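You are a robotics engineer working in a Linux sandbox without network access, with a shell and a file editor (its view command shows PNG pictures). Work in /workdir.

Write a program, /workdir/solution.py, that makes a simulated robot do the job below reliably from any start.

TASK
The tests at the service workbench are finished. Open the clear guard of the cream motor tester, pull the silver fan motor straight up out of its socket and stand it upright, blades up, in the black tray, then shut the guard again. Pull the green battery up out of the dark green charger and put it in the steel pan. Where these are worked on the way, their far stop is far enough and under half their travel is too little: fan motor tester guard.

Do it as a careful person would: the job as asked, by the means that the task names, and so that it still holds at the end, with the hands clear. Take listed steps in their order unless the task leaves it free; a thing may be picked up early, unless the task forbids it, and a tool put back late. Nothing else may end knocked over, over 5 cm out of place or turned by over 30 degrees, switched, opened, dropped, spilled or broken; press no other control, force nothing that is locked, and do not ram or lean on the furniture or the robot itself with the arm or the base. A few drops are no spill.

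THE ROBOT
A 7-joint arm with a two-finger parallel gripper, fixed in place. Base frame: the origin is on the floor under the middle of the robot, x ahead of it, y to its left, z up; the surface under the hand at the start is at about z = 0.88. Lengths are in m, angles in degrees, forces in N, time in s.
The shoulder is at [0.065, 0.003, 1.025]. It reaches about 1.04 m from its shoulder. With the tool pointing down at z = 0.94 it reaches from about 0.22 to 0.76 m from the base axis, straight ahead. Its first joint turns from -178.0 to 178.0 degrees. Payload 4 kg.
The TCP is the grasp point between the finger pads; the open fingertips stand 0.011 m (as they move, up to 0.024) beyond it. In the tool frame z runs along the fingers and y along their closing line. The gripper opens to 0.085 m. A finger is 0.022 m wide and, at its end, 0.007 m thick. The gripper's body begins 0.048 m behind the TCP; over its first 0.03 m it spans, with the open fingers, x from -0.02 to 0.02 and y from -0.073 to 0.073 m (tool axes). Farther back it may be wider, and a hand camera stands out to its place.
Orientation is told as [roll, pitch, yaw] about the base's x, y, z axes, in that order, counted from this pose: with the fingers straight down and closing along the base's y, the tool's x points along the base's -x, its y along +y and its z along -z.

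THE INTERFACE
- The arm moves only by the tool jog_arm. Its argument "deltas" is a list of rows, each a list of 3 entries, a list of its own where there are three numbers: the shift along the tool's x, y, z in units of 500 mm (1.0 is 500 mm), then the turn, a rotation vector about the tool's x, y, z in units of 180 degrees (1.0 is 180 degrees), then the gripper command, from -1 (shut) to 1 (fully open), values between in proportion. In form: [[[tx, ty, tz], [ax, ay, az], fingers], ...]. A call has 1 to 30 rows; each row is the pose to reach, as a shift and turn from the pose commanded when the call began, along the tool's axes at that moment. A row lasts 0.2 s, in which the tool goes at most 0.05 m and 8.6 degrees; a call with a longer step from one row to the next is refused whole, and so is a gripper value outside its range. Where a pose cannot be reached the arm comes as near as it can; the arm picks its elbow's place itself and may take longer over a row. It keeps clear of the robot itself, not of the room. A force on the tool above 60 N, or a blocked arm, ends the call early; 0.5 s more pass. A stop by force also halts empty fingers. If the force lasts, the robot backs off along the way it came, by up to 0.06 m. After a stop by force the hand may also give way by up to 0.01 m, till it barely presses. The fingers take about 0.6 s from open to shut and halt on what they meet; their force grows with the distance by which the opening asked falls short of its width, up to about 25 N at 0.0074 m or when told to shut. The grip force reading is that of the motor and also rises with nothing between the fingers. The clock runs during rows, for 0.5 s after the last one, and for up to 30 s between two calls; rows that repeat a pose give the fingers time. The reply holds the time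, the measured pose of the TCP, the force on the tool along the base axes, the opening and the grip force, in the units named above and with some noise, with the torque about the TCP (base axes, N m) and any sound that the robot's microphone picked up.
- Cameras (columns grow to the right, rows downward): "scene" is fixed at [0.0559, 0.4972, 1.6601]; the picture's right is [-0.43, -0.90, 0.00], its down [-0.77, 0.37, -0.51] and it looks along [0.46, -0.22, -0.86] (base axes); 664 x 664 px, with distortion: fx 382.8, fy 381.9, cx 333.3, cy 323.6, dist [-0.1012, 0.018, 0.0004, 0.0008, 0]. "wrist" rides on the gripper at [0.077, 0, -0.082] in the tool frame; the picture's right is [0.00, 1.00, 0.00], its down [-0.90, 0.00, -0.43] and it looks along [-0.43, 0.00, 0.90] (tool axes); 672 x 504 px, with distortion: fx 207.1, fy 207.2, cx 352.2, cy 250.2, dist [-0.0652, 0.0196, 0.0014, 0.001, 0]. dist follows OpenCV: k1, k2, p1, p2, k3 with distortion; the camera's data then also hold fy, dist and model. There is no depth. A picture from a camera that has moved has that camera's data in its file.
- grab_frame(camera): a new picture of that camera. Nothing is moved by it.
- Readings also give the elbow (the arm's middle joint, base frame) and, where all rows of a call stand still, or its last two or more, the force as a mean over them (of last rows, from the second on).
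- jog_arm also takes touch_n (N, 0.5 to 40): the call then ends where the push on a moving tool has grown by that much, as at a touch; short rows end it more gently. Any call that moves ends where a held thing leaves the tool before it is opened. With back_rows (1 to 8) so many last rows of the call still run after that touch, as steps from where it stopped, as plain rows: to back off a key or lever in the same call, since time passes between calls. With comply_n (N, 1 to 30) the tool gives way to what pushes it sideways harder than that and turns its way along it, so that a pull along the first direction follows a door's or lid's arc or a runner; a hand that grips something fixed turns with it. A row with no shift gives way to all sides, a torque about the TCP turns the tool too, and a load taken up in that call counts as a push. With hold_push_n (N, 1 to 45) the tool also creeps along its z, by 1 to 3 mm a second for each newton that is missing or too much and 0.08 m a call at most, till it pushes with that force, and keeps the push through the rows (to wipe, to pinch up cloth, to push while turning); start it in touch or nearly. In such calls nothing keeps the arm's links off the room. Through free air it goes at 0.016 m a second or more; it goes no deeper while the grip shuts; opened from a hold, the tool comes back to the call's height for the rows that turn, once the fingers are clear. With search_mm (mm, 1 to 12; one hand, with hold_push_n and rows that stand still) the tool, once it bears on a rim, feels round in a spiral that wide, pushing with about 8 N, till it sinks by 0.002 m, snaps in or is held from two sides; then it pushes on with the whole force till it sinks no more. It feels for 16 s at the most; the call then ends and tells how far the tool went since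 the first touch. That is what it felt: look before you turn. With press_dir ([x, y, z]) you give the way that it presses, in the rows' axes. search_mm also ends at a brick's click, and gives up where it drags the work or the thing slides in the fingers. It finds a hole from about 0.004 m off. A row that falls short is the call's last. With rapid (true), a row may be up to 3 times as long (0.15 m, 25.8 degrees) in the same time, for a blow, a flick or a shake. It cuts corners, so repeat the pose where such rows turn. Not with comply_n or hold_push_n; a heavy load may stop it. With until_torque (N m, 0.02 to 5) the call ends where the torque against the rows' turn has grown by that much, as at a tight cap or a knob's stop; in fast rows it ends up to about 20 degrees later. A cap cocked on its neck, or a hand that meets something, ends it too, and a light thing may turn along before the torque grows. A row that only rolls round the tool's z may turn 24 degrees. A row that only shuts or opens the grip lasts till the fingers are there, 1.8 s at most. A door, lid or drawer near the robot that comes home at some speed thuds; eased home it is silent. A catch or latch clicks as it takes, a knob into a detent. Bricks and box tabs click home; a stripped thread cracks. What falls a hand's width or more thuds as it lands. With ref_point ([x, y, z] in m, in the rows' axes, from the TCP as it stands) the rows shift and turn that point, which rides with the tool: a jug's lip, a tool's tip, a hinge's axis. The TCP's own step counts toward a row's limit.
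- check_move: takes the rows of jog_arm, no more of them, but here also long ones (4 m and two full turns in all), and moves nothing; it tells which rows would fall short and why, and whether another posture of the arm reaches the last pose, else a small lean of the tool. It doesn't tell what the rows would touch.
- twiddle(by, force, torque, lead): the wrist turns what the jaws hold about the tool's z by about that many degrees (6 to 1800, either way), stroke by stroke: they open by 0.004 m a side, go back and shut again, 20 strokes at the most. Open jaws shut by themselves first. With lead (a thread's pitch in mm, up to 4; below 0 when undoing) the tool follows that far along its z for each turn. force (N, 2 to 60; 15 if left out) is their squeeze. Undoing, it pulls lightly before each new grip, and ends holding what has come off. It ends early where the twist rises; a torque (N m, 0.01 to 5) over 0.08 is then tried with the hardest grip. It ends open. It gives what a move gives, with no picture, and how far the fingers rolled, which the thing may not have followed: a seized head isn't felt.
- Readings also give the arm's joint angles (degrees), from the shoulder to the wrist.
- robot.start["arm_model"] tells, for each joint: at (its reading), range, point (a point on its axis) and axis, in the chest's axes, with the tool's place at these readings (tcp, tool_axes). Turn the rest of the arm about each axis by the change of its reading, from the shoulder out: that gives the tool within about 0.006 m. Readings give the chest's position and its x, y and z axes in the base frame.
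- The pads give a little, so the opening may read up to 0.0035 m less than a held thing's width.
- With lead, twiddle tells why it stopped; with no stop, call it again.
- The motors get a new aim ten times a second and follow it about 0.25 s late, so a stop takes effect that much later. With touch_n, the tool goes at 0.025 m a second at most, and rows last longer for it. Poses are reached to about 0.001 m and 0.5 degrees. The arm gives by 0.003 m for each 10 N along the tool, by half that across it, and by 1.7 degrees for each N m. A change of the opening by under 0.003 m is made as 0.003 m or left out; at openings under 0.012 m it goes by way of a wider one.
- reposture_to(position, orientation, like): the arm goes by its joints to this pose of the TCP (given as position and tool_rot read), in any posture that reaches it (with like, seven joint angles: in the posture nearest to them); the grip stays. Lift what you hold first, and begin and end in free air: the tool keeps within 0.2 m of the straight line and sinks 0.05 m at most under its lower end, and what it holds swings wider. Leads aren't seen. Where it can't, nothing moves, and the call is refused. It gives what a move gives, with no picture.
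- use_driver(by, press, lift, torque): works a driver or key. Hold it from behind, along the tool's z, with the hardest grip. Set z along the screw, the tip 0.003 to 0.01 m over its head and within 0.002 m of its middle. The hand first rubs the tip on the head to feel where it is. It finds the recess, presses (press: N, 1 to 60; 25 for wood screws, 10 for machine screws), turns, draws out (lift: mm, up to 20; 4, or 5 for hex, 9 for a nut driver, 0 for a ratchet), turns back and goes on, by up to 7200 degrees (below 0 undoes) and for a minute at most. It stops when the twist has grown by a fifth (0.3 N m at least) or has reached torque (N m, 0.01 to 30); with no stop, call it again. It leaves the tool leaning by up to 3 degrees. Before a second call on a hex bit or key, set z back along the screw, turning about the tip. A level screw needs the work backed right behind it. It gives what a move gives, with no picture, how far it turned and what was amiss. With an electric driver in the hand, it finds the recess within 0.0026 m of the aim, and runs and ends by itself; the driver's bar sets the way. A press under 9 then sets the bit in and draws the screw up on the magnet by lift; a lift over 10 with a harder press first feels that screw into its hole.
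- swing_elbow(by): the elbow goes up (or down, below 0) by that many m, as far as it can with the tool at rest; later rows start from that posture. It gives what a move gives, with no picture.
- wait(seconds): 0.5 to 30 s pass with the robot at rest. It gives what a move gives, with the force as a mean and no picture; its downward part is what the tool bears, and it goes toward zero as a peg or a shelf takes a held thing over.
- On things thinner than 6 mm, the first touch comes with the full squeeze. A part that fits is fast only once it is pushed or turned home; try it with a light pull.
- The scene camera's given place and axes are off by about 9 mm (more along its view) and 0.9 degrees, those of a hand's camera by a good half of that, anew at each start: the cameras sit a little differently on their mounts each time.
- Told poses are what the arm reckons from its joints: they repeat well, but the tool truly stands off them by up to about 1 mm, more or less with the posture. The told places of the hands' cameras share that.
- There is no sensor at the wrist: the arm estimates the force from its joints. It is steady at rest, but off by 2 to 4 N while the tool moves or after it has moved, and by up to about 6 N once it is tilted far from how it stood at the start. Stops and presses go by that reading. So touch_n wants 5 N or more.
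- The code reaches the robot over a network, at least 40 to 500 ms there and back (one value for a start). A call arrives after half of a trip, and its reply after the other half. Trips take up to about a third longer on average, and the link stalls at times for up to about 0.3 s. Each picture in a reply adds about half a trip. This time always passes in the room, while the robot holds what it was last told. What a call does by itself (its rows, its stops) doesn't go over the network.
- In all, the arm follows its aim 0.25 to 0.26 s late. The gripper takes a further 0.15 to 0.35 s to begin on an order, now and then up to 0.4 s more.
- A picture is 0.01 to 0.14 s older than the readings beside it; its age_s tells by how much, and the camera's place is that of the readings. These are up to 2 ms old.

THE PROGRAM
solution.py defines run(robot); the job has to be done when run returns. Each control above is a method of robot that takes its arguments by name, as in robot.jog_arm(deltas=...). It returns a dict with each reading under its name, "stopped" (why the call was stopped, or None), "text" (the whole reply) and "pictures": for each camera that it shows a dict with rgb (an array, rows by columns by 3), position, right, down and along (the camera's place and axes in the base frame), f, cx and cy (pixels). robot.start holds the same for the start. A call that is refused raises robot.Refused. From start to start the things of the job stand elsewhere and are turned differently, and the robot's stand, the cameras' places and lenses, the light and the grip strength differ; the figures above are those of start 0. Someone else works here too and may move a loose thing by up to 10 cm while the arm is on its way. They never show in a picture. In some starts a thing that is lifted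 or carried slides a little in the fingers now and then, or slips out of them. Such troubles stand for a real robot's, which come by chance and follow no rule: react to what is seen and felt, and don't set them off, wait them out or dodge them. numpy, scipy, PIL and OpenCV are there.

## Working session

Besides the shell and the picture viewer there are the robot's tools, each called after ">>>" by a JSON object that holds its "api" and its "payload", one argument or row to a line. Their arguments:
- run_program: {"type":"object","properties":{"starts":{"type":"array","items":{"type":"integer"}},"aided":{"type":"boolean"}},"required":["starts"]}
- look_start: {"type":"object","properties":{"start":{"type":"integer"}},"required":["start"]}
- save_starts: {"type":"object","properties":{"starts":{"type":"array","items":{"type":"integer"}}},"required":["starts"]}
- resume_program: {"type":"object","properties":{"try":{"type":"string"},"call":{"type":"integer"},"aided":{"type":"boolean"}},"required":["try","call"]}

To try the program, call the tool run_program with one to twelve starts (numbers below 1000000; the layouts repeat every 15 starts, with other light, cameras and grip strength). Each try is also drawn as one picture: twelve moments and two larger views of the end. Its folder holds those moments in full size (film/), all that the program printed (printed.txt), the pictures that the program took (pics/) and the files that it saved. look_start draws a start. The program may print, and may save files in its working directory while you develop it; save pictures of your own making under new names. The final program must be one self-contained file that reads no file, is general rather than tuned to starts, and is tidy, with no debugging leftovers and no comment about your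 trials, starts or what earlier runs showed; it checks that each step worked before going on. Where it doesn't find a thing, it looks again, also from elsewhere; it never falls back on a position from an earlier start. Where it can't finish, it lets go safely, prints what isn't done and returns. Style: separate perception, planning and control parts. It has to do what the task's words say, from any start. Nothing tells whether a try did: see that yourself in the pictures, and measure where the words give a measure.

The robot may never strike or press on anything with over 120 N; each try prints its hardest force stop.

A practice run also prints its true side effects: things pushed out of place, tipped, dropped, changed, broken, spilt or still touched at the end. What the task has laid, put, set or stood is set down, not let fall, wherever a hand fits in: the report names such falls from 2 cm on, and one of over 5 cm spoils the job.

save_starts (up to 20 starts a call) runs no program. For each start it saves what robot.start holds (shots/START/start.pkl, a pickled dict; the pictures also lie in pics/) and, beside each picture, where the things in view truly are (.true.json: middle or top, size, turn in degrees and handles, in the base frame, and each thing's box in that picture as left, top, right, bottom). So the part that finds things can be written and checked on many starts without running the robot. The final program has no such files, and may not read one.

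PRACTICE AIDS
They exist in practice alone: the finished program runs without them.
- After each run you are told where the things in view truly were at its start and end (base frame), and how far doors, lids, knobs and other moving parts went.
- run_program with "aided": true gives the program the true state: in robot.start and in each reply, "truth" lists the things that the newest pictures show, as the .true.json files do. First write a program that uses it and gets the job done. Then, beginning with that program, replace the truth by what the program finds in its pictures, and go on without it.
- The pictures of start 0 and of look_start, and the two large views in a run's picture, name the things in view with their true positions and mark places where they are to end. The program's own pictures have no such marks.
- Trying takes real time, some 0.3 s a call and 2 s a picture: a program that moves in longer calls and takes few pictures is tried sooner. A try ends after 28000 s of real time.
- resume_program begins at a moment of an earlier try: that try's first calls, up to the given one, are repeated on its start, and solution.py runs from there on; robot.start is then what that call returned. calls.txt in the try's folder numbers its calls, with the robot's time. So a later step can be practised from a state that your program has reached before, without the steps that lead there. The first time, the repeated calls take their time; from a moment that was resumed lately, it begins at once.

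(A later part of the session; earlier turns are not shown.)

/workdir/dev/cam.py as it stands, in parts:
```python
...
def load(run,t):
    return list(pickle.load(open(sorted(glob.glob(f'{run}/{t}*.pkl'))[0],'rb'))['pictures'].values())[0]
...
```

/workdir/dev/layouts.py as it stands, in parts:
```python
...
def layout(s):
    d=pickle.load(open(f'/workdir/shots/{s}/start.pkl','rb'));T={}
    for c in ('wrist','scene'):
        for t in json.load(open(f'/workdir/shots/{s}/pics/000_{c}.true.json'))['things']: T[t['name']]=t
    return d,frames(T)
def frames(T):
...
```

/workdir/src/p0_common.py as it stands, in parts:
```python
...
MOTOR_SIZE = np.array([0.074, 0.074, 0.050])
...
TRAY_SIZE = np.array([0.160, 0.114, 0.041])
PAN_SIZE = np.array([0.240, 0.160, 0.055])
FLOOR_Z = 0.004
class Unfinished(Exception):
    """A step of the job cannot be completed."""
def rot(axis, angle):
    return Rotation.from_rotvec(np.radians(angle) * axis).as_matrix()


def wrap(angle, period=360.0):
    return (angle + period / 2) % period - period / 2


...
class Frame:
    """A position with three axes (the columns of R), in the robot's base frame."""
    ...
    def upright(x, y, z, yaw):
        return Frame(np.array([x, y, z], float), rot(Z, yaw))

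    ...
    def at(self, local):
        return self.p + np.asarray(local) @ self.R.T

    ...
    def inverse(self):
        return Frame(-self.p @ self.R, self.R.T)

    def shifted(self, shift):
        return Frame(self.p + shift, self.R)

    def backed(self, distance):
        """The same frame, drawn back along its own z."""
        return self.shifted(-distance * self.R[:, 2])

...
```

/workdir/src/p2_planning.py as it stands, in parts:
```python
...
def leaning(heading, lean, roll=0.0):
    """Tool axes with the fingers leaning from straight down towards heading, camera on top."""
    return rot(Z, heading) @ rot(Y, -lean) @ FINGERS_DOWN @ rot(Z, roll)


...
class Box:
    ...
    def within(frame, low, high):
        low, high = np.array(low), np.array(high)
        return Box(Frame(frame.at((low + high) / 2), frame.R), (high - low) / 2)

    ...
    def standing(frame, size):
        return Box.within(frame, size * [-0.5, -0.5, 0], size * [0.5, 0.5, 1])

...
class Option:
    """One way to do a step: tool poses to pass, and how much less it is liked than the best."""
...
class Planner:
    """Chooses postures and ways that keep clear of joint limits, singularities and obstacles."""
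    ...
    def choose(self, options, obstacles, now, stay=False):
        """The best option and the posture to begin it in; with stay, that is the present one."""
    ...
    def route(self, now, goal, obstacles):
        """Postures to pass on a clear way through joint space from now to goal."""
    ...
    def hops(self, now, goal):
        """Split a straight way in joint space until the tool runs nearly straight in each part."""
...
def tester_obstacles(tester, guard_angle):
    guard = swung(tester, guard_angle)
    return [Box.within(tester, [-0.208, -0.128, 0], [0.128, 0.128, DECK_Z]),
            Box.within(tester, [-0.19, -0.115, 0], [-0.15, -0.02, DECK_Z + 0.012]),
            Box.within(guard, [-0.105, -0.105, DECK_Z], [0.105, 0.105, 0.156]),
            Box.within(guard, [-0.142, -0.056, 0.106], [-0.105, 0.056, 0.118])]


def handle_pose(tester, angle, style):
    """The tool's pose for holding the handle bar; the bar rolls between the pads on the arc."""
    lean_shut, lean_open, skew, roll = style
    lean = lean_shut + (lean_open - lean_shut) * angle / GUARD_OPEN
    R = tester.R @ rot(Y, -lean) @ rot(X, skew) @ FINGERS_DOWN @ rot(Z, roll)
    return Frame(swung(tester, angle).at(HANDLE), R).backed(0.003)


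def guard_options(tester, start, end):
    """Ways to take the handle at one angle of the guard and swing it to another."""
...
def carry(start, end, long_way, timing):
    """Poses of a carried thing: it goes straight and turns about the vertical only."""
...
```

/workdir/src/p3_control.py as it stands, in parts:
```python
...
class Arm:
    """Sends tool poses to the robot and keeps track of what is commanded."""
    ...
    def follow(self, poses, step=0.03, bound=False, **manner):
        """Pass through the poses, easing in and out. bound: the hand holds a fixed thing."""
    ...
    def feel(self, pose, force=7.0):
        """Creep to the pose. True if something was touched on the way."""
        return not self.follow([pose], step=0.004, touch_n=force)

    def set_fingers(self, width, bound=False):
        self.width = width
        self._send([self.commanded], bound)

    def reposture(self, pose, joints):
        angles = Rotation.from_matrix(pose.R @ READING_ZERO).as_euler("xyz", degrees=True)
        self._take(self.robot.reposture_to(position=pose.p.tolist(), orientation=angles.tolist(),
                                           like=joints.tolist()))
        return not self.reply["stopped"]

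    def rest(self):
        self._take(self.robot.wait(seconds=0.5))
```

```bash
cd /workdir && cat src/p2_planning.py
```

```text
# ======================================================================================
# Planning
# ======================================================================================

FINGERS_DOWN = np.diag([1.0, -1.0, -1.0])
MAST = np.array([-0.055, 0.165])

# Balls (x, y, z, radius) in the tool frame that cover the hand, its cameras and its fingers.
HAND_BALLS = np.array(
    [[0, 0, -z, 0.047] for z in (0.16, 0.21, 0.26)]
    + [[0, 0, -0.115, 0.042], [-0.050, 0, -0.115, 0.020], [0.088, 0, -0.092, 0.024]]
    + [[0.066, y, -0.150, 0.024] for y in (-0.03, 0.03)]
    + [[0, y, -0.075, 0.018] for y in (-0.056, 0, 0.056)])
FINGER_BALLS = np.array([[0, side * y, z, 0.016] for side in (-1, 0, 1)
                         for y, z in ((0.042, 0.008), (0.050, -0.020), (0.060, -0.045))])
LINK_RADIUS = 0.06


def leaning(heading, lean, roll=0.0):
    """Tool axes with the fingers leaning from straight down towards heading, camera on top."""
    return rot(Z, heading) @ rot(Y, -lean) @ FINGERS_DOWN @ rot(Z, roll)


class Kinematics:
    """The arm's kinematics, for many postures at once."""

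    def __init__(self, start):
        model = start["arm_model"]
        chest = Frame(np.array(start["chest position"]), np.array(start["chest axes"]).T)
        self.rest = np.array(model["at"])
        self.low, self.high = np.array(model["range"]).T
        self.points = chest.at(model["point"])
        axes = np.array(model["axis"]) @ chest.R.T
        self.axes = axes / np.linalg.norm(axes, axis=1, keepdims=True)
        self.skew = np.cross(np.eye(3), self.axes[:, None])
        self.tcp = chest.at(model["tcp"])
        self.tool_axes = Rotation.from_matrix(chest.R @ np.array(model["tool_axes"]).T).as_matrix()

    def forward(self, q):
        """The tool's position and axes, and the joints' points and axes."""
        angle = np.radians(q - self.rest)[..., None, None]
        turns = np.eye(3) + np.sin(angle) * self.skew + (1 - np.cos(angle)) * (self.skew @ self.skew)
        R, t = np.broadcast_to(np.eye(3), (len(q), 3, 3)), np.zeros((len(q), 3))
        points, axes = np.empty((2, len(q), 7, 3))
        for i in range(7):
            points[:, i], axes[:, i] = R @ self.points[i] + t, R @ self.axes[i]
            R = R @ turns[:, i]
            t = points[:, i] - R @ self.points[i]
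        return R @ self.tcp + t, R @ self.tool_axes, points, axes

    def pose(self, q):
        p, R = self.forward(q[None])[:2]
        return Frame(p[0], R[0])

    def solve(self, q, p, R, rounds, mobility=1.0):
        """Move by least joint motion, as the arm does. Gives postures, misses and agility."""
        for _ in range(rounds):
            tcp, tool, points, axes = self.forward(q)
            turn = Rotation.from_matrix(R @ tool.transpose(0, 2, 1)).as_rotvec()
            error = np.concatenate([p - tcp, 0.3 * turn], axis=1)
            miss = np.linalg.norm(error, axis=1)
            error *= (0.12 / np.maximum(miss, 0.12))[:, None]
            JT = np.concatenate([np.cross(axes, tcp[:, None] - points), 0.3 * axes], axis=2) * mobility
            JJT = JT.transpose(0, 2, 1) @ JT
            q = q + np.degrees(JT @ np.linalg.solve(JJT + 2e-4 * np.eye(6), error[..., None]))[..., 0]
        return q, miss, np.sqrt(np.abs(np.linalg.eigvalsh(JJT)[:, 0]))

    def postures(self, poses, swivels=(-40.0, 0.0, 40.0)):
        """Elbow-up postures that reach the poses, with the index of the pose for each."""
        index = np.repeat(np.arange(len(poses)), len(swivels))
        p, R = np.array([f.p for f in poses])[index], np.array([f.R for f in poses])[index]
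        wrist = p - 0.3 * R[:, :, 2] - self.points[0]
        q = np.tile([0.0, 20.0, 0.0, 90.0, 0.0, 60.0, 0.0], (len(p), 1))
        q[:, 2] = np.tile(swivels, len(poses))
        q[:, 0] = np.degrees(np.arctan2(wrist[:, 1], wrist[:, 0])) + 0.8 * q[:, 2]
        q, miss, _ = self.solve(q, p, R, 30, mobility=np.array([1, 1, 0, 1, 1, 1, 1])[:, None])
        flipped = q * [1, 1, 1, 1, 1, -1, 1] + [0, 0, 0, 0, 180, 0, 180]
        q, index = wrap(np.vstack([q, flipped])), np.tile(index, 2)
        good = (np.tile(miss, 2) < 0.002) & (self.joint_room(q) > 0)
        return q[good], index[good]

    def joint_room(self, q):
        return np.minimum(q - self.low, self.high - q).min(axis=1)


@dataclass
class Box:
    frame: Frame
    half: np.ndarray

    @staticmethod
    def within(frame, low, high):
        low, high = np.array(low), np.array(high)
        return Box(Frame(frame.at((low + high) / 2), frame.R), (high - low) / 2)

    @staticmethod
    def standing(frame, size):
        return Box.within(frame, size * [-0.5, -0.5, 0], size * [0.5, 0.5, 1])

    def distance(self, points):
        outside = np.abs(self.frame.local(points)) - self.half
        return np.linalg.norm(np.maximum(outside, 0), axis=-1) + np.minimum(outside.max(axis=-1), 0)


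@dataclass
class Option:
    """One way to do a step: tool poses to pass, and how much less it is liked than the best."""
    poses: list
    cost: float = 0.0
    detail: object = None


class Planner:
    """Chooses postures and ways that keep clear of joint limits, singularities and obstacles."""

    def __init__(self, start):
        self.kinematics = Kinematics(start)
        self.scene_camera = np.array(start["pictures"]["scene"]["position"])
        self.random = np.random.default_rng(0)

    def clearance(self, q, obstacles, balls):
        """The least gap between the arm with these tool balls and the obstacles or the robot."""
        tcp, tool, joints, _ = self.kinematics.forward(q)
        parts = np.array([0.35, 0.7, 1.0])[:, None]
        links = [joints[:, [a]] + parts * (joints[:, [b]] - joints[:, [a]]) for a, b in ((1, 3), (3, 5))]
        centres = np.concatenate(links + [tcp[:, None] + balls[:, :3] @ tool.transpose(0, 2, 1)], axis=1)
        radii = np.concatenate([np.full(6, LINK_RADIUS), balls[:, 3]])
        gap = np.minimum(centres[..., 2] - BENCH_Z, np.linalg.norm(centres[..., :2] - MAST, axis=-1) - 0.035)
        gap = np.minimum(gap, np.linalg.norm(centres - self.scene_camera, axis=-1) - 0.08)
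        for obstacle in obstacles:
            gap = np.minimum(gap, obstacle.distance(centres))
        hand = centres[:, 5:]
        column = hand - joints[:, [1]]
        column[..., 2] = np.maximum(column[..., 2], 0)
        own = np.minimum(np.linalg.norm(column, axis=-1),
                         np.linalg.norm(hand[:, :, None] - links[0][:, None, :2], axis=-1).min(axis=2))
        gap[:, 5:] = np.minimum(gap[:, 5:], own - 0.07)
        return (gap - radii).min(axis=1)

    def choose(self, options, obstacles, now, stay=False):
        """The best option and the posture to begin it in; with stay, that is the present one."""
        if stay:
            q, index = np.tile(now, (len(options), 1)), np.arange(len(options))
        else:
            q, index = self.kinematics.postures([option.poses[0] for option in options])
        if not len(q):
            raise Unfinished("it is out of reach")
        p = np.array([[f.p for f in option.poses] for option in options])[index]
        R = np.array([[f.R for f in option.poses] for option in options])[index]
        first, safety = q, np.ones(len(q))
        for k in range(p.shape[1]):
            q, miss, agility = self.kinematics.solve(q, p[:, k], R[:, k], 5)
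            safety = np.minimum.reduce([
                safety, (0.004 - miss) / 0.002, (self.kinematics.joint_room(q) - 3) / 15,
                (agility - 0.015) / 0.045, self.clearance(q, obstacles, HAND_BALLS) / 0.025])
        cost = np.array([option.cost for option in options])[index]
        cost += np.abs(first - now).max(axis=1) / 1500 + np.abs(first[:, 2]) / 800
        best = np.argmax(np.where(safety > 0, np.sqrt(np.abs(safety)) - cost, -np.inf))
        self.safety = safety[best]
        if safety[best] <= 0:
            raise Unfinished("there is no clear way for the arm")
        return options[index[best]], first[best]

    def route(self, now, goal, obstacles):
        """Postures to pass on a clear way through joint space from now to goal."""
        balls = np.vstack([HAND_BALLS, FINGER_BALLS])
        parts = np.linspace(0, 1, 16)[:, None]
        wanted = np.minimum(self.clearance(np.array([now, goal]), obstacles, balls) - 0.005, 0.05)
        spread = np.linspace(0, 1, 160)[:, None] * [50, 45, 40, 45, 50, 60, 60]
        for _ in range(5):
            via = (now + goal) / 2 + spread * self.random.normal(size=spread.shape)
            via = np.clip(via, self.kinematics.low + 5, self.kinematics.high - 5)
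            lack = np.zeros(len(via))
            for end, room in zip((now, goal), wanted):
                way = end + parts * (via[:, None] - end)
                gap = self.clearance(way.reshape(-1, 7), obstacles, balls).reshape(len(via), -1)
                lack = np.maximum(lack, (np.minimum(room + 0.15 * parts.T, 0.05) - gap).max(axis=1))
            if (lack <= 0).any():
                length = np.linalg.norm(via - now, axis=1) + np.linalg.norm(via - goal, axis=1)
                return [via[np.argmin(np.where(lack <= 0, length, np.inf))], goal]
        raise Unfinished("there is no clear way for the arm")

    def hops(self, now, goal):
        """Split a straight way in joint space until the tool runs nearly straight in each part."""
        tcp = self.kinematics.forward(np.linspace(now, goal, 9))[0]
        off = tcp - np.linspace(tcp[0], tcp[-1], 9)
        if np.linalg.norm(off, axis=1).max() < 0.08 and tcp[:, 2].min() > tcp[[0, -1], 2].min() - 0.02:
            return [goal]
        middle = (now + goal) / 2
        return self.hops(now, middle) + self.hops(middle, goal)


def line(start, end, count):
    return [start.towards(end, k / count) for k in range(1, count + 1)]


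def tester_obstacles(tester, guard_angle):
    guard = swung(tester, guard_angle)
    return [Box.within(tester, [-0.208, -0.128, 0], [0.128, 0.128, DECK_Z]),
            Box.within(tester, [-0.19, -0.115, 0], [-0.15, -0.02, DECK_Z + 0.012]),
            Box.within(guard, [-0.105, -0.105, DECK_Z], [0.105, 0.105, 0.156]),
            Box.within(guard, [-0.142, -0.056, 0.106], [-0.105, 0.056, 0.118])]


def handle_pose(tester, angle, style):
    """The tool's pose for holding the handle bar; the bar rolls between the pads on the arc."""
    lean_shut, lean_open, skew, roll = style
    lean = lean_shut + (lean_open - lean_shut) * angle / GUARD_OPEN
    R = tester.R @ rot(Y, -lean) @ rot(X, skew) @ FINGERS_DOWN @ rot(Z, roll)
    return Frame(swung(tester, angle).at(HANDLE), R).backed(0.003)


def guard_options(tester, start, end):
    """Ways to take the handle at one angle of the guard and swing it to another."""
    options = []
    for style in itertools.product((35, 50, 60), (45, 55), (-25, -12, 0, 12, 25), (-90, 90)):
        arc = [handle_pose(tester, angle, style) for angle in np.linspace(start, end, 9)]
        cost = abs(style[0] - 50) / 300 + abs(style[1] - 45) / 200 + abs(style[2]) / 500
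        options.append(Option([arc[0].backed(0.09)] + arc + [arc[-1].backed(0.09)], cost, style))
    return options


def carry(start, end, long_way, timing):
    """Poses of a carried thing: it goes straight and turns about the vertical only."""
    turn = wrap(end.yaw - start.yaw)
    turn -= long_way * np.sign(turn) * 360
    parts = np.linspace(0, 1, 13)[1:]
    return [Frame(start.p + part * (end.p - start.p), rot(Z, turn * part ** timing) @ start.R) for part in parts]
```

```bash
cd /workdir && cat src/p3_control.py dev/plantest.py dev/layouts.py dev/cam.py dev/show.py
```

```text
# ======================================================================================
# Control
# ======================================================================================

FULL_OPENING = 0.085
READING_ZERO = np.diag([-1.0, 1.0, -1.0])


class Arm:
    """Sends tool poses to the robot and keeps track of what is commanded."""

    def __init__(self, robot):
        self.robot = robot
        self.width = FULL_OPENING
        self._take(robot.start)

    def _take(self, reply, commanded=None):
        self.reply = reply
        turn = Rotation.from_euler("xyz", reply["tool_rot"], degrees=True).as_matrix()
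        self.pose = Frame(np.array(reply["position"]), turn @ READING_ZERO)
        self.commanded = commanded or self.pose
        self.joints = np.array(reply["joint angles"])
        self.opening = reply["opening"]
        self.force = np.array(reply.get("mean force", reply["force"]))

    def _send(self, poses, bound=False, **manner):
        """Run one row for each pose. True if the last one was reached without a stop."""
        base, fingers = self.commanded, 2 * self.width / FULL_OPENING - 1
        rows = [[(base.local(f.p) / 0.5).tolist(), (base.turn_to(f) / 180).tolist(), fingers] for f in poses]
        reply = self.robot.jog_arm(deltas=rows, **manner)
        done = not reply["stopped"] and "out of reach" not in reply["text"]
        self._take(reply, poses[-1] if done and bound else None)
        return done

    def follow(self, poses, step=0.03, bound=False, **manner):
        """Pass through the poses, easing in and out. bound: the hand holds a fixed thing."""
        way = [self.commanded] + list(poses)
        legs = [max(np.linalg.norm(b.p - a.p) / step, np.linalg.norm(a.turn_to(b)) / 7, 1e-6)
                for a, b in zip(way, way[1:])]
        marks = np.concatenate([[0], np.cumsum(legs)])
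        speeds = np.ones(int(np.ceil(marks[-1])) + 1)
        speeds[[0, -1]] = 0.5
        places = np.interp(np.cumsum(speeds) / speeds.sum() * marks[-1], marks, np.arange(len(way)))
        leg = np.minimum(places.astype(int), len(legs) - 1)
        rows = [way[k].towards(way[k + 1], place - k) for k, place in zip(leg, places)]
        calls = np.array_split(np.arange(len(rows)), int(np.ceil(len(rows) / 30)))
        return all(self._send([rows[i] for i in call], bound, **manner) for call in calls)

    def feel(self, pose, force=7.0):
        """Creep to the pose. True if something was touched on the way."""
        return not self.follow([pose], step=0.004, touch_n=force)

    def set_fingers(self, width, bound=False):
        self.width = width
        self._send([self.commanded], bound)

    def reposture(self, pose, joints):
        angles = Rotation.from_matrix(pose.R @ READING_ZERO).as_euler("xyz", degrees=True)
        self._take(self.robot.reposture_to(position=pose.p.tolist(), orientation=angles.tolist(),
                                           like=joints.tolist()))
        return not self.reply["stopped"]

    def rest(self):
        self._take(self.robot.wait(seconds=0.5))


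import sys,time;sys.path.insert(0,'/workdir/dev')
from layouts import *
exec(''.join(open(f'/workdir/src/{f}').read() for f in ('p0_common.py','p2_planning.py')))
np.set_printoptions(precision=0,suppress=True,linewidth=200)
for s in range(15):
    d,L=layout(s);pl=Planner(d);T=Frame.upright(*L['tester']);tray=Frame.upright(*L['tray']);pan=Frame.upright(*L['pan'])
    now=np.array(d['joint angles']);t0=time.time()
    obs=tester_obstacles(T,0)[:2]+[Box.standing(tray,TRAY_SIZE),Box.standing(pan,PAN_SIZE)]
    o,q=pl.choose(guard_options(T,0,95),obs,now);print(s,o.detail,q,'%.2f %.1fs'%(pl.safety,time.time()-t0),end=' ')
    r=pl.route(now,q,obs+tester_obstacles(T,0));print(len(pl.hops(now,r[0])+pl.hops(*r)),'%.1f'%np.abs(r[0]-(now+q)/2).max(),'%.1fs'%(time.time()-t0))
    grasp=Frame(np.array([-.03,0,.033]),leaning(0,60));m=T@Frame.upright(0,0,.05,0);up=m.shifted(.04*Z)
    obs=tester_obstacles(T,95)+[Box.standing(pan,PAN_SIZE)]
    res=[]
    for side in (0,90,180,270):
        opts=[]
        for dy,lw,tm in itertools.product((-12,0,12),(0,1),(.5,1,2)):
            e=tray@Frame.upright(0,0,FLOOR_Z,side+dy);hv=Frame(np.r_[e.p[:2],up.p[2]],e.R)
            edge=np.array([.037,0,0]);fin=e@Frame(edge-rot(Y,10)@edge,rot(Y,10))
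            ps=[(m@grasp).backed(.1),m@grasp,up@grasp]+[f@grasp for f in carry(up,hv,lw,tm)]+[fin.shifted(.04*Z)@grasp,fin@grasp,(fin@grasp).backed(.08)]
            opts.append(Option(ps,abs(dy)/200+lw*.1+abs(np.log(tm))*.02,(side,dy,lw,tm)))
        try:
            o,q=pl.choose(opts,obs,now);print('    ',o.detail,'%.2f'%pl.safety,q,'heading rel tester %.0f'%wrap(tray.yaw+side-T.yaw))
        except Unfinished as e: pass
import json,pickle,numpy as np
def layout(s):
    d=pickle.load(open(f'/workdir/shots/{s}/start.pkl','rb'));T={}
    for c in ('wrist','scene'):
        for t in json.load(open(f'/workdir/shots/{s}/pics/000_{c}.true.json'))['things']: T[t['name']]=t
    return d,frames(T)
def frames(T):
    o={}
    if 'fan motor tester guard' in T:
        g=T['fan motor tester guard'];a=g['axis'];yaw=np.degrees(np.arctan2(-a[0],a[1]));c,s=np.cos(np.radians(yaw)),np.sin(np.radians(yaw))
        o['tester']=(g['pivot'][0]-.106*c,g['pivot'][1]-.106*s,.88,yaw)
    for n,k in (('tray','tray'),('red pan','pan')):
        if n in T:o[k]=(*T[n]['top'][:2],.88,T[n]['yaw'])
    for n,k in (('tool battery','battery'),('fan motor','motor')):
        if n in T:o[k]=(*T[n]['centre'][:2],T[n]['foot_top_z'][0],T[n]['yaw']+90)
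    return o
import pickle,glob,numpy as np,cv2
from scipy.spatial.transform import Rotation as Rot
class Cam:
    def __init__(s,c,corr=None):
        s.rgb=c['rgb'];s.R=Rot.from_matrix(np.array([c['right'],c['down'],c['along']]).T).as_matrix();s.p=np.array(c['position'],float)
        s.f=np.array([c['f'],c['fy']]);s.c=np.array([c['cx'],c['cy']]);s.d=np.array(c['dist'])
        if corr is not None:
            s.p=s.p+s.R@corr[:3]; s.R=s.R@Rot.from_rotvec(corr[3:]).as_matrix()
    def proj(s,P):
        q=(np.asarray(P)-s.p)@s.R;z=np.maximum(q[...,2],1e-3);x=q[...,0]/z;y=q[...,1]/z;r=x*x+y*y;k1,k2,p1,p2,k3=s.d
        return np.stack([x*k+2*p1*x*y+p2*(r+2*x*x),y*k+p1*(r+2*y*y)+2*p2*x*y],-1)*s.f+s.c
    def ray(s,uv):
        K=np.array([[s.f[0],0,s.c[0]],[0,s.f[1],s.c[1]],[0,0,1]])
        n=cv2.undistortPointsIter(np.asarray(uv,float).reshape(-1,1,2),K,s.d,None,None,(3,50,1e-9)).reshape(-1,2)
        d=np.c_[n,np.ones(len(n))]@s.R.T;return d/np.linalg.norm(d,axis=1)[:,None]
    def onz(s,uv,z):
        d=s.ray(uv);return s.p+d*((z-s.p[2])/d[:,2])[:,None]
def load(run,t):
    return list(pickle.load(open(sorted(glob.glob(f'{run}/{t}*.pkl'))[0],'rb'))['pictures'].values())[0]
def rect(cam,o,u,v,ur,vr,res=0.0004,grid=0.02,gamma=1):
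    us=np.arange(ur[0],ur[1],res);vs=np.arange(vr[1],vr[0],-res)
    P=np.array(o)+us[None,:,None]*np.array(u)+vs[:,None,None]*np.array(v)
    m=cam.proj(P).astype(np.float32)
    im=cv2.remap(cam.rgb[...,::-1].copy(),m[...,0],m[...,1],cv2.INTER_CUBIC)
    im=(255*(im/255.)**gamma).astype('uint8')
    ov=im.copy()
    for g in np.arange(np.ceil(ur[0]/grid)*grid,ur[1],grid):
        x=int(round((g-ur[0])/res));cv2.line(ov,(x,0),(x,len(vs)),(255,0,0),1);cv2.putText(im,f'{g*1000:.0f}',(x-10,12),0,.4,(0,0,255),1)
    for g in np.arange(np.ceil(vr[0]/grid)*grid,vr[1],grid):
        y=int(round((vr[1]-g)/res));cv2.line(ov,(0,y),(len(us),y),(255,0,0),1);cv2.putText(im,f'{g*1000:.0f}',(0,y+4),0,.4,(0,0,255),1)
    return cv2.addWeighted(im,.8,ov,.2,0)
import pickle,sys,numpy as np,cv2,glob
run=sys.argv[1]; n=int(sys.argv[2]); sc=float(sys.argv[3]); ims=[]
for t in sys.argv[4:]:
    f=sorted(glob.glob(f'{run}/{t}*.pkl'))[0]
    im=list(pickle.load(open(f,'rb'))['pictures'].values())[0]['rgb'][...,::-1].copy()
    im=cv2.resize(im,None,fx=sc,fy=sc,interpolation=cv2.INTER_CUBIC)
    cv2.putText(im,t,(10,30),0,1,(0,0,255),2); ims.append(im)
H=max(i.shape[0] for i in ims);W=max(i.shape[1] for i in ims)
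ims=[cv2.copyMakeBorder(i,0,H-i.shape[0],0,W-i.shape[1],0) for i in ims]
while len(ims)%n: ims.append(ims[0]*0)
cv2.imwrite('dev/v.png',np.vstack([np.hstack(ims[i:i+n]) for i in range(0,len(ims),n)]))
```

View /workdir/start0/pics/000_scene.png

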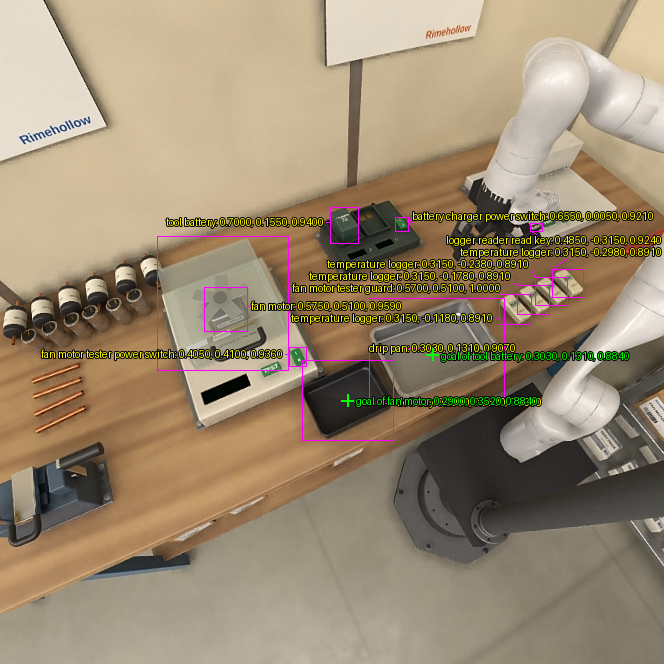

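```bash
cd /workdir && cat dev/base.py dev/e3.py; python -c "
import json
d=json.load(open('shots/3/pics/000_scene.true.json'))
print(d.keys())
for t in d['things']: print(t)
"; python -c "
import sys;sys.path.insert(0,'dev')
from layouts import *
for s in range(15):
    d,L=layout(s);print(s,{k:tuple(round(float(x),2) for x in v[:2])+(round(v[3]),) for k,v in L.items()})
"
```

```text
import pickle, time
import numpy as np
from scipy.spatial.transform import Rotation as Rot

R_DOWN = np.diag([-1.0, 1.0, -1.0])
def rot_from_reading(rpy): return Rot.from_euler('xyz', rpy, degrees=True).as_matrix() @ R_DOWN
def reading_from_rot(R): return Rot.from_matrix(R @ R_DOWN).as_euler('xyz', degrees=True)
def rot(axis, deg):
    a = np.asarray(axis, float)
    return Rot.from_rotvec(a / np.linalg.norm(a) * np.radians(deg)).as_matrix()
X, Y, Z = np.eye(3)

class Kin:
    def __init__(s, start):
        m = start['arm_model']; c = np.array(start['chest position']); A = np.array(start['chest axes']).T
        s.at = np.array(m['at']); s.lo, s.hi = np.array(m['range']).T
        s.pt = np.array(m['point']) @ A.T + c; s.ax = np.array(m['axis']) @ A.T
        s.ax /= np.linalg.norm(s.ax, axis=1)[:, None]
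        s.tcp = A @ m['tcp'] + c; s.R0 = Rot.from_matrix(A @ np.array(m['tool_axes']).T).as_matrix()
    def fk(s, q):
        Rs = Rot.from_rotvec(s.ax * np.radians(q - s.at)[:, None]).as_matrix()
        R = np.eye(3); t = np.zeros(3); P = np.zeros((7, 3)); A = np.zeros((7, 3))
        for i in range(7):
            P[i] = R @ s.pt[i] + t; A[i] = R @ s.ax[i]
            t = t + R @ (s.pt[i] - Rs[i] @ s.pt[i]); R = R @ Rs[i]
        p = R @ s.tcp + t
        return p, R @ s.R0, P, np.vstack([np.cross(A, p - P).T, A.T * 0.3])
    def ik(s, p, R, q, up=0.0, n=60):
        q = np.array(q, float)
        for k in range(n):
            pp, RR, P, J = s.fk(q)
            e = np.r_[p - pp, 0.3 * Rot.from_matrix(R @ RR.T).as_rotvec()]
            if np.linalg.norm(e) < 1e-4 and (up == 0 or k > n - 10): break
            Ji = J.T @ np.linalg.inv(J @ J.T + 1e-4 * np.eye(6))
            d = Ji @ (e * min(1, 0.1 / max(np.linalg.norm(e), 1e-9)))
            if up and k < n - 10:
                g = np.zeros(7); g[2] = -up * np.radians(q[2]); g[6] = -np.sign(q[6]) * np.radians(max(0, abs(q[6]) - 150))
                d += (np.eye(7) - Ji @ J) @ g
            q = np.clip(q + np.degrees(d), s.lo + 1, s.hi - 1)
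        return q, np.linalg.norm(e)
    def best(s, p, R):
        az = np.degrees(np.arctan2(p[1], p[0] - s.pt[0][0])); out = []
        for q7 in (-130, 0, 130):
            q, e = s.ik(p, R, [az, 25, 0, 80, 0, 70, q7], up=0.2)
            out.append((e * 1e4 + abs(q[2]) + max(0, abs(q[6]) - 150), e, q))
        return min(out, key=lambda o: o[0])[1:]

class Arm:
    def __init__(s, robot):
        s.robot = robot; s.last = robot.start; s.sync(); s.grip = 1.0; s.n = 0; s.kin = Kin(robot.start if 'arm_model' in robot.start else START3)
    def sync(s):
        s.p = np.array(s.last['position'], float); s.R = rot_from_reading(s.last['tool_rot'])
    def follow(s, poses, strict=True, **kw):
        for i in range(0, len(poses), 30):
            ch = poses[i:i + 30]
            rows = [[list(map(float, s.R.T @ (p - s.p) / 0.5)), list(map(float, Rot.from_matrix(s.R.T @ R).as_rotvec() / np.pi)), float(s.grip)] for p, R in ch]
            s.last = s.robot.jog_arm(deltas=rows, **kw)
            if s.last['stopped']:
                print('STOPPED', s.last['stopped'][:70]); s.sync(); return False
            s.p, s.R = ch[-1]
            if strict and np.linalg.norm(s.p - s.last['position']) > 0.015:
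                print('SHORT', [x for x in s.last['text'].split('\n') if 'reach' in x]); s.sync(); return False
        return True
    def move(s, p, R=None, step=0.04, turn=7.5, log=True, **kw):
        p = np.asarray(p, float); R = s.R if R is None else R
        v = Rot.from_matrix(s.R.T @ R).as_rotvec()
        n = int(max(1, np.ceil(np.linalg.norm(p - s.p) / step), np.ceil(np.degrees(np.linalg.norm(v)) / turn)))
        ok = s.follow([(s.p + (p - s.p) * k / n, s.R @ Rot.from_rotvec(v * k / n).as_matrix()) for k in range(1, n + 1)], **kw)
        if log: s.log('move')
        return ok
    def repose(s, p, R):
        e, q = s.kin.best(p, R)
        print('ik', e, q.round(1))
        s.last = s.robot.reposture_to(position=list(map(float, p)), orientation=list(map(float, reading_from_rot(R))), like=list(map(float, q)))
        s.p, s.R = np.array(p), R
        s.log('repose')
    def log(s, tag):
        l = s.last
        print(tag, 't', l['time'], 'pos', l['position'], 'err', [round(float(v), 1) for v in (np.array(l['position']) - s.p) * 1000], 'rot', l['tool_rot'], 'F', l['force'], 'T', l['ft_torque'], 'op', l['opening'], 'gf', l['grip_force'], 'q', l['joint angles'], *[x for x in l['text'].split('\n') if 'sound' in x or 'hear' in x])
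    def set_grip(s, g, n=1):
        s.grip = g; s.follow([(s.p, s.R)] * n); s.log('grip')
    def shot(s, tag, cam='wrist'):
        r = s.robot.grab_frame(camera=cam)
        pickle.dump(r, open(f'{s.n:02d}_{tag}.pkl', 'wb')); s.n += 1
        return r
def truth(r, name):
    return [x for x in r['truth'] if x['name'] == name][0]
def run(robot):
    a = Arm(robot); a.grip = 1
    m = np.array([0.575, 0.46, 0.0]); F = np.eye(3)
    a.move(m + [-0.1, -0.03, 1.2])
    Rm = lambda phi: rot(Y, -phi) @ rot(Z, 180) @ R_DOWN
    a.move(m + [-0.1, 0, 1.05], Rm(60))
    for phi, z in [(50, 0.958), (55, 0.958), (60, 0.962), (60, 0.958), (65, 0.962), (65, 0.958), (70, 0.962), (60, 0.958)]:
        R = Rm(phi)
        a.move(m + [-0.075, 0, 0.98], R, log=False)
        ok = a.move(m + [-0.06, 0, z], R, touch_n=7, step=0.004, log=False)
        if ok: ok = a.move(m + [-0.005, 0, z], R, touch_n=6, step=0.002, log=False)
        print(phi, z, ok, (np.array(a.last['position']) - m).round(4), a.last['force'], a.last['ft_torque'], a.last['joint angles'])
        p = a.p.copy()
        a.move(a.p + [-0.025, 0, 0.003], R, log=False)
    a.move(p + [-0.002, 0, 0], step=0.01)
    a.shot('pre'); a.shot('s', 'scene')
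    a.set_grip(-1)
    r = a.shot('grip'); print(truth(r, 'fan motor'))
    for k in range(10):
        a.move(a.p + [0, 0, 0.002]);
    a.move(a.p + [0, 0, 0.03], step=0.01)
    r = a.shot('up'); print(truth(r, 'fan motor')); a.shot('s', 'scene')
    a.last = robot.wait(seconds=5); a.log('wait')
    r = a.shot('up'); print(truth(r, 'fan motor'))
dict_keys(['time_s', 'things'])
{'name': 'fan motor tester guard', 'centre': [0.57, 0.46, 1.0], 'handles': [[0.439, 0.46, 0.992]], 'moves': 'turns', 'axis': [0.0, 1.0, 0.0], 'pivot': [0.681, 0.46, 0.98], 'now': -0.0, 'shut_open': [0.0, 95.0], 'box': [176, 342, 316, 461]}
{'name': 'fan motor', 'centre': [0.575, 0.46, 0.959], 'size': [0.074, 0.074, 0.058], 'yaw': -90.0, 'tilt': 0, 'foot_top_z': [0.93, 0.988], 'box': [229, 385, 269, 425]}
{'name': 'tray', 'top': [0.294, 0.554, 0.884], 'size': [0.154, 0.108], 'yaw': 99.0}
{'name': 'tool battery', 'centre': [0.7, 0.105, 0.94], 'size': [0.048, 0.076, 0.05], 'yaw': -90.0, 'tilt': 0, 'foot_top_z': [0.915, 0.965], 'box': [197, 262, 231, 287]}
{'name': 'red pan', 'top': [0.446, 0.11, 0.884], 'size': [0.234, 0.154], 'yaw': 172.0}
{'name': 'drip pan', 'centre': [0.446, 0.11, 0.907], 'size': [0.24, 0.16, 0.055], 'yaw': 172.0, 'tilt': 0, 'foot_top_z': [0.88, 0.935], 'box': [258, 245, 360, 312]}
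{'name': 'temperature logger', 'centre': [0.315, -0.103, 0.891], 'size': [0.038, 0.074, 0.022], 'yaw': -87.0, 'tilt': 0, 'foot_top_z': [0.88, 0.902], 'box': [342, 218, 367, 231]}
{'name': 'temperature logger', 'centre': [0.315, -0.163, 0.891], 'size': [0.038, 0.074, 0.022], 'yaw': -87.0, 'tilt': 0, 'foot_top_z': [0.88, 0.902], 'box': [341, 204, 365, 217]}
{'name': 'temperature logger', 'centre': [0.315, -0.223, 0.891], 'size': [0.038, 0.074, 0.022], 'yaw': -85.0, 'tilt': 0, 'foot_top_z': [0.88, 0.902], 'box': [344, 191, 364, 204]}
{'name': 'battery charger power switch', 'centre': [0.655, -0.045, 0.921], 'moves': 'turns', 'axis': [0.0, 1.0, 0.0], 'pivot': [0.655, -0.045, 0.919], 'now': -7.0, 'shut_open': [-7.0, 7.0], 'box': [233, 233, 246, 240]}
{'name': 'fan motor tester power switch', 'centre': [0.405, 0.36, 0.936], 'moves': 'turns', 'axis': [0.0, 1.0, 0.0], 'pivot': [0.405, 0.36, 0.934], 'now': -7.0, 'shut_open': [-7.0, 7.0], 'box': [321, 356, 337, 367]}
{'name': 'temperature logger', 'centre': [0.315, -0.283, 0.891], 'size': [0.038, 0.074, 0.022], 'yaw': -92.0, 'tilt': 0, 'foot_top_z': [0.88, 0.902], 'box': [346, 180, 362, 191]}
{'name': 'fan motor tester test key', 'centre': [0.405, 0.42, 0.934], 'handles': [[0.405, 0.42, 0.937]], 'moves': 'slides', 'axis': [0.0, 0.0, -1.0], 'now': -0.0, 'shut_open': [0.0, 0.003], 'box': [325, 378, 334, 396]}
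0 {'tester': (0.58, 0.51, 0), 'tray': (0.29, 0.35, -90), 'pan': (0.3, 0.13, -94), 'battery': (0.7, 0.15, 0), 'motor': (0.57, 0.51, 0)}
1 {'tester': (0.46, -0.47, -90), 'tray': (0.38, -0.16, 103), 'pan': (0.08, -0.28, 161), 'battery': (0.1, -0.6, -90), 'motor': (0.46, -0.47, -90)}
2 {'tester': (0.46, -0.47, -90), 'tray': (0.29, -0.18, 106), 'pan': (0.05, -0.34, 149), 'battery': (0.1, -0.6, -90), 'motor': (0.46, -0.47, -90)}
3 {'tester': (0.58, 0.46, 0), 'tray': (0.29, 0.55, 99), 'pan': (0.45, 0.11, 172), 'battery': (0.7, 0.1, 0), 'motor': (0.57, 0.46, 0)}
4 {'tester': (0.51, -0.47, -90), 'tray': (0.36, -0.2, 14), 'pan': (0.09, -0.3, -159), 'battery': (0.15, -0.6, -90), 'motor': (0.51, -0.47, -90)}
5 {'tester': (0.53, 0.46, 0), 'tray': (0.2, 0.43, 102), 'pan': (0.34, 0.17, -23), 'battery': (0.65, 0.1, 0), 'motor': (0.53, 0.46, 0)}
6 {'tester': (0.63, -0.12, -45), 'tray': (0.29, -0.14, -179), 'pan': (0.15, -0.39, -72), 'battery': (0.46, -0.46, -45), 'motor': (0.63, -0.12, -45)}
7 {'tester': (0.53, 0.41, 0), 'tray': (0.21, 0.38, -173), 'pan': (0.32, 0.04, 32), 'battery': (0.65, 0.06, 0), 'motor': (0.53, 0.41, 0)}
8 {'tester': (0.53, 0.46, 0), 'tray': (0.23, 0.47, -169), 'pan': (0.25, 0.13, 80), 'battery': (0.65, 0.1, 0), 'motor': (0.53, 0.46, 0)}
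9 {'tester': (0.46, -0.47, -90), 'tray': (0.55, -0.18, -7), 'pan': (0.17, -0.19, -143), 'battery': (0.1, -0.6, -90), 'motor': (0.46, -0.47, -90)}
10 {'tester': (0.53, 0.46, 0), 'tray': (0.22, 0.4, -98), 'pan': (0.39, -0.12, 175), 'battery': (0.65, 0.1, 0), 'motor': (0.53, 0.46, 0)}
11 {'tester': (0.53, 0.46, 0), 'tray': (0.23, 0.48, -86), 'pan': (0.26, 0.12, -172), 'battery': (0.65, 0.1, 0), 'motor': (0.53, 0.46, 0)}
12 {'tester': (0.41, -0.47, -90), 'tray': (0.45, -0.19, 1), 'pan': (0.07, -0.35, -173), 'battery': (0.06, -0.6, -90), 'motor': (0.41, -0.47, -90)}
13 {'tester': (0.58, 0.46, 0), 'tray': (0.27, 0.39, 7), 'pan': (0.45, 0.17, 70), 'battery': (0.7, 0.1, 0), 'motor': (0.57, 0.46, 0)}
14 {'tester': (0.53, 0.36, 0), 'tray': (0.24, 0.19, -164), 'pan': (0.4, -0.13, -116), 'battery': (0.65, 0.01, 0), 'motor': (0.53, 0.36, 0)}
```

```bash
cd /workdir && python - <<'E'
import re
s=open('src/p2_planning.py').read()
s=s.replace('''                return [via[np.argmin(np.where(lack <= 0, length, np.inf))], goal]''','''                best = np.argmin(np.where(lack <= 0, length, np.inf))
                return [via[best], goal] if best else [goal]''')
s+='''
def look_options(point, distance, headings=range(0, 360, 30)):
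    """Poses from which the hand camera sees the point above the fingers."""
    options = []
    for heading, lean in itertools.product(headings, (-10, 5, 20, 35)):
        R = leaning(heading, lean)
        pose = Frame(point - R @ (HAND_CAMERA + distance * Z), R)
        options.append(Option([pose], abs(lean) / 300))
    return options


def motor_grasp(motor):
    """The tool's pose for holding the motor's body from its front, under the blades."""
    return motor @ Frame(np.array([-0.030, 0.0, 0.032]), leaning(0, 60))


def motor_approach(motor):
    grasp, back = motor_grasp(motor), -motor.R[:, 0]
    return [grasp.shifted(0.09 * back + 0.15 * Z), grasp.shifted(0.075 * back + 0.04 * Z),
            grasp.shifted(0.04 * back + 0.004 * Z), grasp]


def tipped(motor, angle):
    """The motor's frame when it is tipped on its far bottom edge."""
    edge = np.array([MOTOR_SIZE[0] / 2, 0.0, 0.0])
    return motor @ Frame(edge - rot(Y, angle) @ edge, rot(Y, angle))


def motor_places(tray):
    """Places in the tray for the motor, with room for the hand on the near side."""
    for side, turn in itertools.product((0, 90, 180, 270), (-8, 0, 8)):
        along = side % 180 == 0
        place = tray @ Frame.upright(0, 0, FLOOR_Z, side) @ Frame.upright(0.012 if along else 0.005, 0, 0, turn)
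        yield place, 0.3 * along + abs(turn) / 100


def motor_delivery(motor, grip, tray, lead=()):
    """Ways to bring the lifted motor into the tray; grip is the tool's pose in its frame."""
    options = []
    for (place, cost), long_way, timing in itertools.product(motor_places(tray), (0, 1), (0.5, 1, 2)):
        over = place.shifted((motor.p[2] - place.p[2]) * Z)
        down = tipped(place, MOTOR_TIP) @ grip
        poses = [f @ grip for f in carry(motor, over, long_way, timing)] + [down, down.backed(0.07)]
        poses.append(poses[-1].shifted(0.15 * Z))
        options.append(Option(list(lead) + poses, cost + 0.1 * long_way + 0.02 * (timing != 1), place))
    return options


def battery_grasps(battery):
    """Tool poses for holding the battery across its narrow side, with their costs."""
    for heading, lean in itertools.product((0, 180), (-25, -12, 0, 12, 25)):
        yield battery @ Frame(0.036 * Z, leaning(heading, lean)), abs(lean) / 200


def battery_delivery(battery, grip, pan, lead=(), cost=0.0):
    """Ways to bring the lifted battery into the pan; grip is the tool's pose in its frame."""
    options = []
    for turn in range(-120, 121, 30):
        place = Frame.upright(*pan.p[:2], pan.p[2] + FLOOR_Z, battery.yaw + turn)
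        over = place.shifted((battery.p[2] - place.p[2]) * Z)
        poses = [f @ grip for f in carry(battery, over, 0, 1)] + [place @ grip, (place @ grip).shifted(0.2 * Z)]
        options.append(Option(list(lead) + poses, cost + abs(turn) / 1000, place))
    return options
'''
s=s.replace("MAST = np.array([-0.055, 0.165])\n","MAST = np.array([-0.055, 0.165])\nHAND_CAMERA = np.array([0.077, 0.0, -0.082])\nMOTOR_TIP = 10.0\n")
s=s.replace('''        options.append(Option([arc[0].backed(0.09)] + arc + [arc[-1].backed(0.09)], cost, style))''','''        options.append(Option([arc[0].backed(0.13)] + arc + [arc[-1].backed(0.13)], cost, style))''')
open('src/p2_planning.py','w').write(s)
E
cat > dev/aided_job.py <<'E'
# ---- development: truth-driven job ----
import pickle
np.set_printoptions(precision=3,suppress=True,linewidth=200)
class Job:
    def __init__(s, robot):
        s.robot=robot; s.arm=Arm(robot); s.planner=Planner(robot.start); s.T={}; s.F={}; s.n=0; s.angle=0
        s.note(robot.start)
        if 'tester' not in s.F: s.shot('init','scene')
    def note(s,r):
        for t in r['truth']: s.T[t['name']]=t
        old=s.F; s.F={k:Frame.upright(*v) for k,v in frames(s.T).items()}
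        for k in ('tray','pan'):
            if k in old and np.linalg.norm(old[k].p-s.F[k].p)>0.002: print('MOVED',k,old[k].p,s.F[k].p,'%.0f'%wrap(s.F[k].yaw-old[k].yaw),'t',s.arm.reply['time'],'tcp',s.arm.pose.p)
    def shot(s,tag,cam='wrist'):
        r=s.robot.grab_frame(camera=cam); s.note(r)
        pickle.dump(dict(pictures=r['pictures'],truth=r['truth'],all=dict(s.T),p=s.arm.pose.p,R=s.arm.pose.R,q=s.arm.joints,opening=s.arm.opening),open(f'{s.n:02d}_{tag}.pkl','wb')); s.n+=1
    def log(s,tag):
        l=s.arm.reply
        print(tag,'t%.0f'%l['time'],s.arm.pose.p,'F',s.arm.force.round(1),'op',l['opening'],l['stopped'] and l['stopped'][:60] or '',*[x for x in l['text'].split('\n') if 'sound' in x or 'hear' in x or 'out of reach' in x])
    def st(s,n):
        t=s.T[n]; print('  ',n,t.get('centre'),'yaw',t.get('yaw'),'tilt',t.get('tilt'),t.get('foot_top_z'),t.get('now'))
    def obstacles(s,*skip):
        o=tester_obstacles(s.F['tester'],s.angle)
        if 'guard' in skip:o=o[:2]
        o+=[Box.standing(s.F['tray'],TRAY_SIZE)]*('tray' not in skip)+[Box.standing(s.F['pan'],PAN_SIZE)]
        o+=[Box.within(s.F['tester'],[-.3,.25,0],[-.15,.45,.16])]
        return o
    def go(s,options,*skip):
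        o,q=s.planner.choose(options,s.obstacles(*skip),s.arm.joints)
        for via in s.planner.route(s.arm.joints,q,s.obstacles()+[Box.within(Frame.upright(0,0,0,0),[-2,-2,0],[2,2,1.0])]):
            for hop in s.planner.hops(s.arm.joints,via):
                if not s.arm.reposture(s.planner.kinematics.pose(hop),hop): s.log('REPOSTURE')
        if np.abs(s.arm.joints-q).max()>6: print('posture off',s.arm.joints,q)
        if s.planner.safety<.6: print('safety',s.planner.safety)
        return o
    def must(s,ok,tag):
        if not ok: s.log('FAILED '+tag); raise Unfinished(tag)
    def guard(s,a0,a1):
        A=s.arm;T=s.F['tester']
        style=s.go(guard_options(T,a0,a1),'guard').detail
        s.shot('handle'); A.set_fingers(.032)
        s.must(A.follow([handle_pose(T,a0,style).backed(.03)]),'pre')
        s.must(not A.feel(handle_pose(T,a0,style)),'handle')
        A.set_fingers(0,True)
        arc=[handle_pose(T,a,style) for a in np.linspace(a0,a1,20)]
        s.must(A.follow(arc[1:-1],step=.02,bound=True),'arc')
        ok=A.follow([handle_pose(T,a1+(1 if a1>a0 else -2),style)],step=.003,bound=True,touch_n=15); s.log('guard end %s'%ok)
        A.set_fingers(.032); A.follow([handle_pose(T,a1,style).backed(.13)]); A.set_fingers(.085); s.angle=a1
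        s.shot('guard'); s.shot('guard_s','scene'); s.st('fan motor tester guard')
    def look(s,name,local,d,**kw):
        s.go(look_options(s.F[name].at(local),d,**kw)); s.shot('look_'+name); s.shot('look_s','scene')
    def motor(s):
        A=s.arm; s.look('tray',[0,0,.02],.3)
        m=s.F['motor']; ap=motor_approach(m); grip=m.inverse()@ap[-1]; up=m.shifted(.04*Z)
        s.go(motor_delivery(up,grip,s.F['tray'],ap+[up@grip]),'tray'); s.shot('motor_hi')
        s.must(A.follow(ap[:2]),'ap'); s.shot('motor_pre')
        s.must(A.follow(ap[2:3]),'ap'); s.must(not A.feel(ap[3]),'ap2'); s.shot('motor_at')
        A.set_fingers(0,True); s.shot('motor_grip')
        ok=A.follow([up@grip],step=.005,bound=True); A.rest(); s.log('lift'); s.shot('motor_up'); s.shot('motor_up_s','scene'); s.st('fan motor')
        s.must(ok and A.opening>.06,'lift')
        for k in range(3):
            tray=s.F['tray']; now=A.commanded@grip.inverse(); now=Frame.upright(*now.p,now.yaw)
            o,_=s.planner.choose(motor_delivery(now,grip,tray),s.obstacles('tray'),A.joints,stay=True)
            if k==0: s.must(A.follow(o.poses[:6],step=.02),'carry'); s.shot('motor_mid'); s.shot('motor_mid_s','scene'); s.must(A.follow(o.poses[6:12],step=.02),'carry')
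            else: s.must(A.follow(o.poses[:12],step=.02),'carry')
            s.shot('motor_over'); s.shot('motor_over_s','scene')
            if np.linalg.norm(s.F['tray'].p-tray.p)<.002: break
        s.st('fan motor'); place=o.detail; print('side %.0f'%wrap(place.yaw-tray.yaw),'place',place.p)
        down=tipped(place,MOTOR_TIP)@grip
        s.must(A.follow([down.shifted(.045*Z)],step=.01),'tip')
        t=A.feel(down.shifted(-.008*Z),6); s.log('touch %s dz %.1f'%(t,1000*(A.pose.p-down.p)[2])); s.shot('motor_down'); s.st('fan motor')
        A.set_fingers(.085); s.shot('motor_free'); s.st('fan motor')
        t=A.feel(A.commanded.backed(.04),8); s.log('back %s'%t)
        A.follow(o.poses[-2:]); s.shot('motor_done'); s.shot('motor_done_s','scene'); s.st('fan motor')
    def battery(s):
        A=s.arm; s.look('pan',[0,0,.03],.33); s.look('battery',[0,0,.03],.27)
        b=s.F['battery']; up=b.shifted(.05*Z); opts=[]
        for g,c in battery_grasps(b):
            grip=b.inverse()@g; new=battery_delivery(up,grip,s.F['pan'],[g.backed(.16),g,up@grip],c); opts+=new
        o=s.go(opts); g=o.poses[1]; grip=b.inverse()@g; s.shot('bat_hi')
        s.must(A.follow([g.backed(.07)]),'pre'); s.shot('bat_pre'); A.set_fingers(.07)
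        s.must(A.follow([g.backed(.04)]),'pre'); s.must(not A.feel(g),'at'); A.set_fingers(0,True); s.shot('bat_grip')
        for k in range(1,5):
            A.follow([g.shifted(.004*k*Z)],step=.004,bound=True); s.log('pull')
        ok=A.follow([up@grip],step=.008,bound=True); A.rest(); s.log('lift'); s.shot('bat_up'); s.shot('bat_up_s','scene'); s.st('tool battery')
        s.must(ok and A.opening>.04,'lift')
        for k in range(3):
            pan=s.F['pan']; now=A.commanded@grip.inverse(); now=Frame.upright(*now.p,now.yaw)
            o,_=s.planner.choose(battery_delivery(now,grip,pan),s.obstacles(),A.joints,stay=True)
            s.must(A.follow(o.poses[:12],step=.02),'carry'); s.shot('bat_over'); s.shot('bat_over_s','scene')
            if np.linalg.norm(s.F['pan'].p-pan.p)<.002: break
        down=o.poses[-2]; s.must(A.follow([down.shifted(.03*Z)],step=.01),'down')
        t=A.feel(down.shifted(-.008*Z),6); s.log('touch %s dz %.1f'%(t,1000*(A.pose.p-down.p)[2])); s.shot('bat_down')
        A.set_fingers(.07); A.follow([o.poses[-1]]); A.set_fingers(.085); s.shot('bat_done'); s.shot('bat_done_s','scene'); s.st('tool battery')
def run(robot):
    j=Job(robot); T=j.F['tester']
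    for step in (lambda:(j.look('tester',[-.04,0,.05],.36,headings=[T.yaw+a for a in(-30,0,30)]),j.look('tester',[-.04,0,.05],.3,headings=[T.yaw+a for a in(-120,-90,90,120)]),j.guard(0,95)),j.motor,lambda:j.guard(95,0),j.battery):
        try: step()
        except Unfinished as e:
            print('UNFINISHED',e); j.shot('fail'); j.shot('fail_s','scene'); j.st('fan motor'); j.st('tool battery'); return
E
cat > dev/mk_aided.sh <<'E'
cd /workdir; (cat src/p0_common.py src/p2_planning.py src/p3_control.py; sed -n '/^def frames/,$p' dev/layouts.py; cat dev/aided_job.py) > solution.py
E
sh dev/mk_aided.sh; python -m py_compile solution.py
```

```text
(no output)
```

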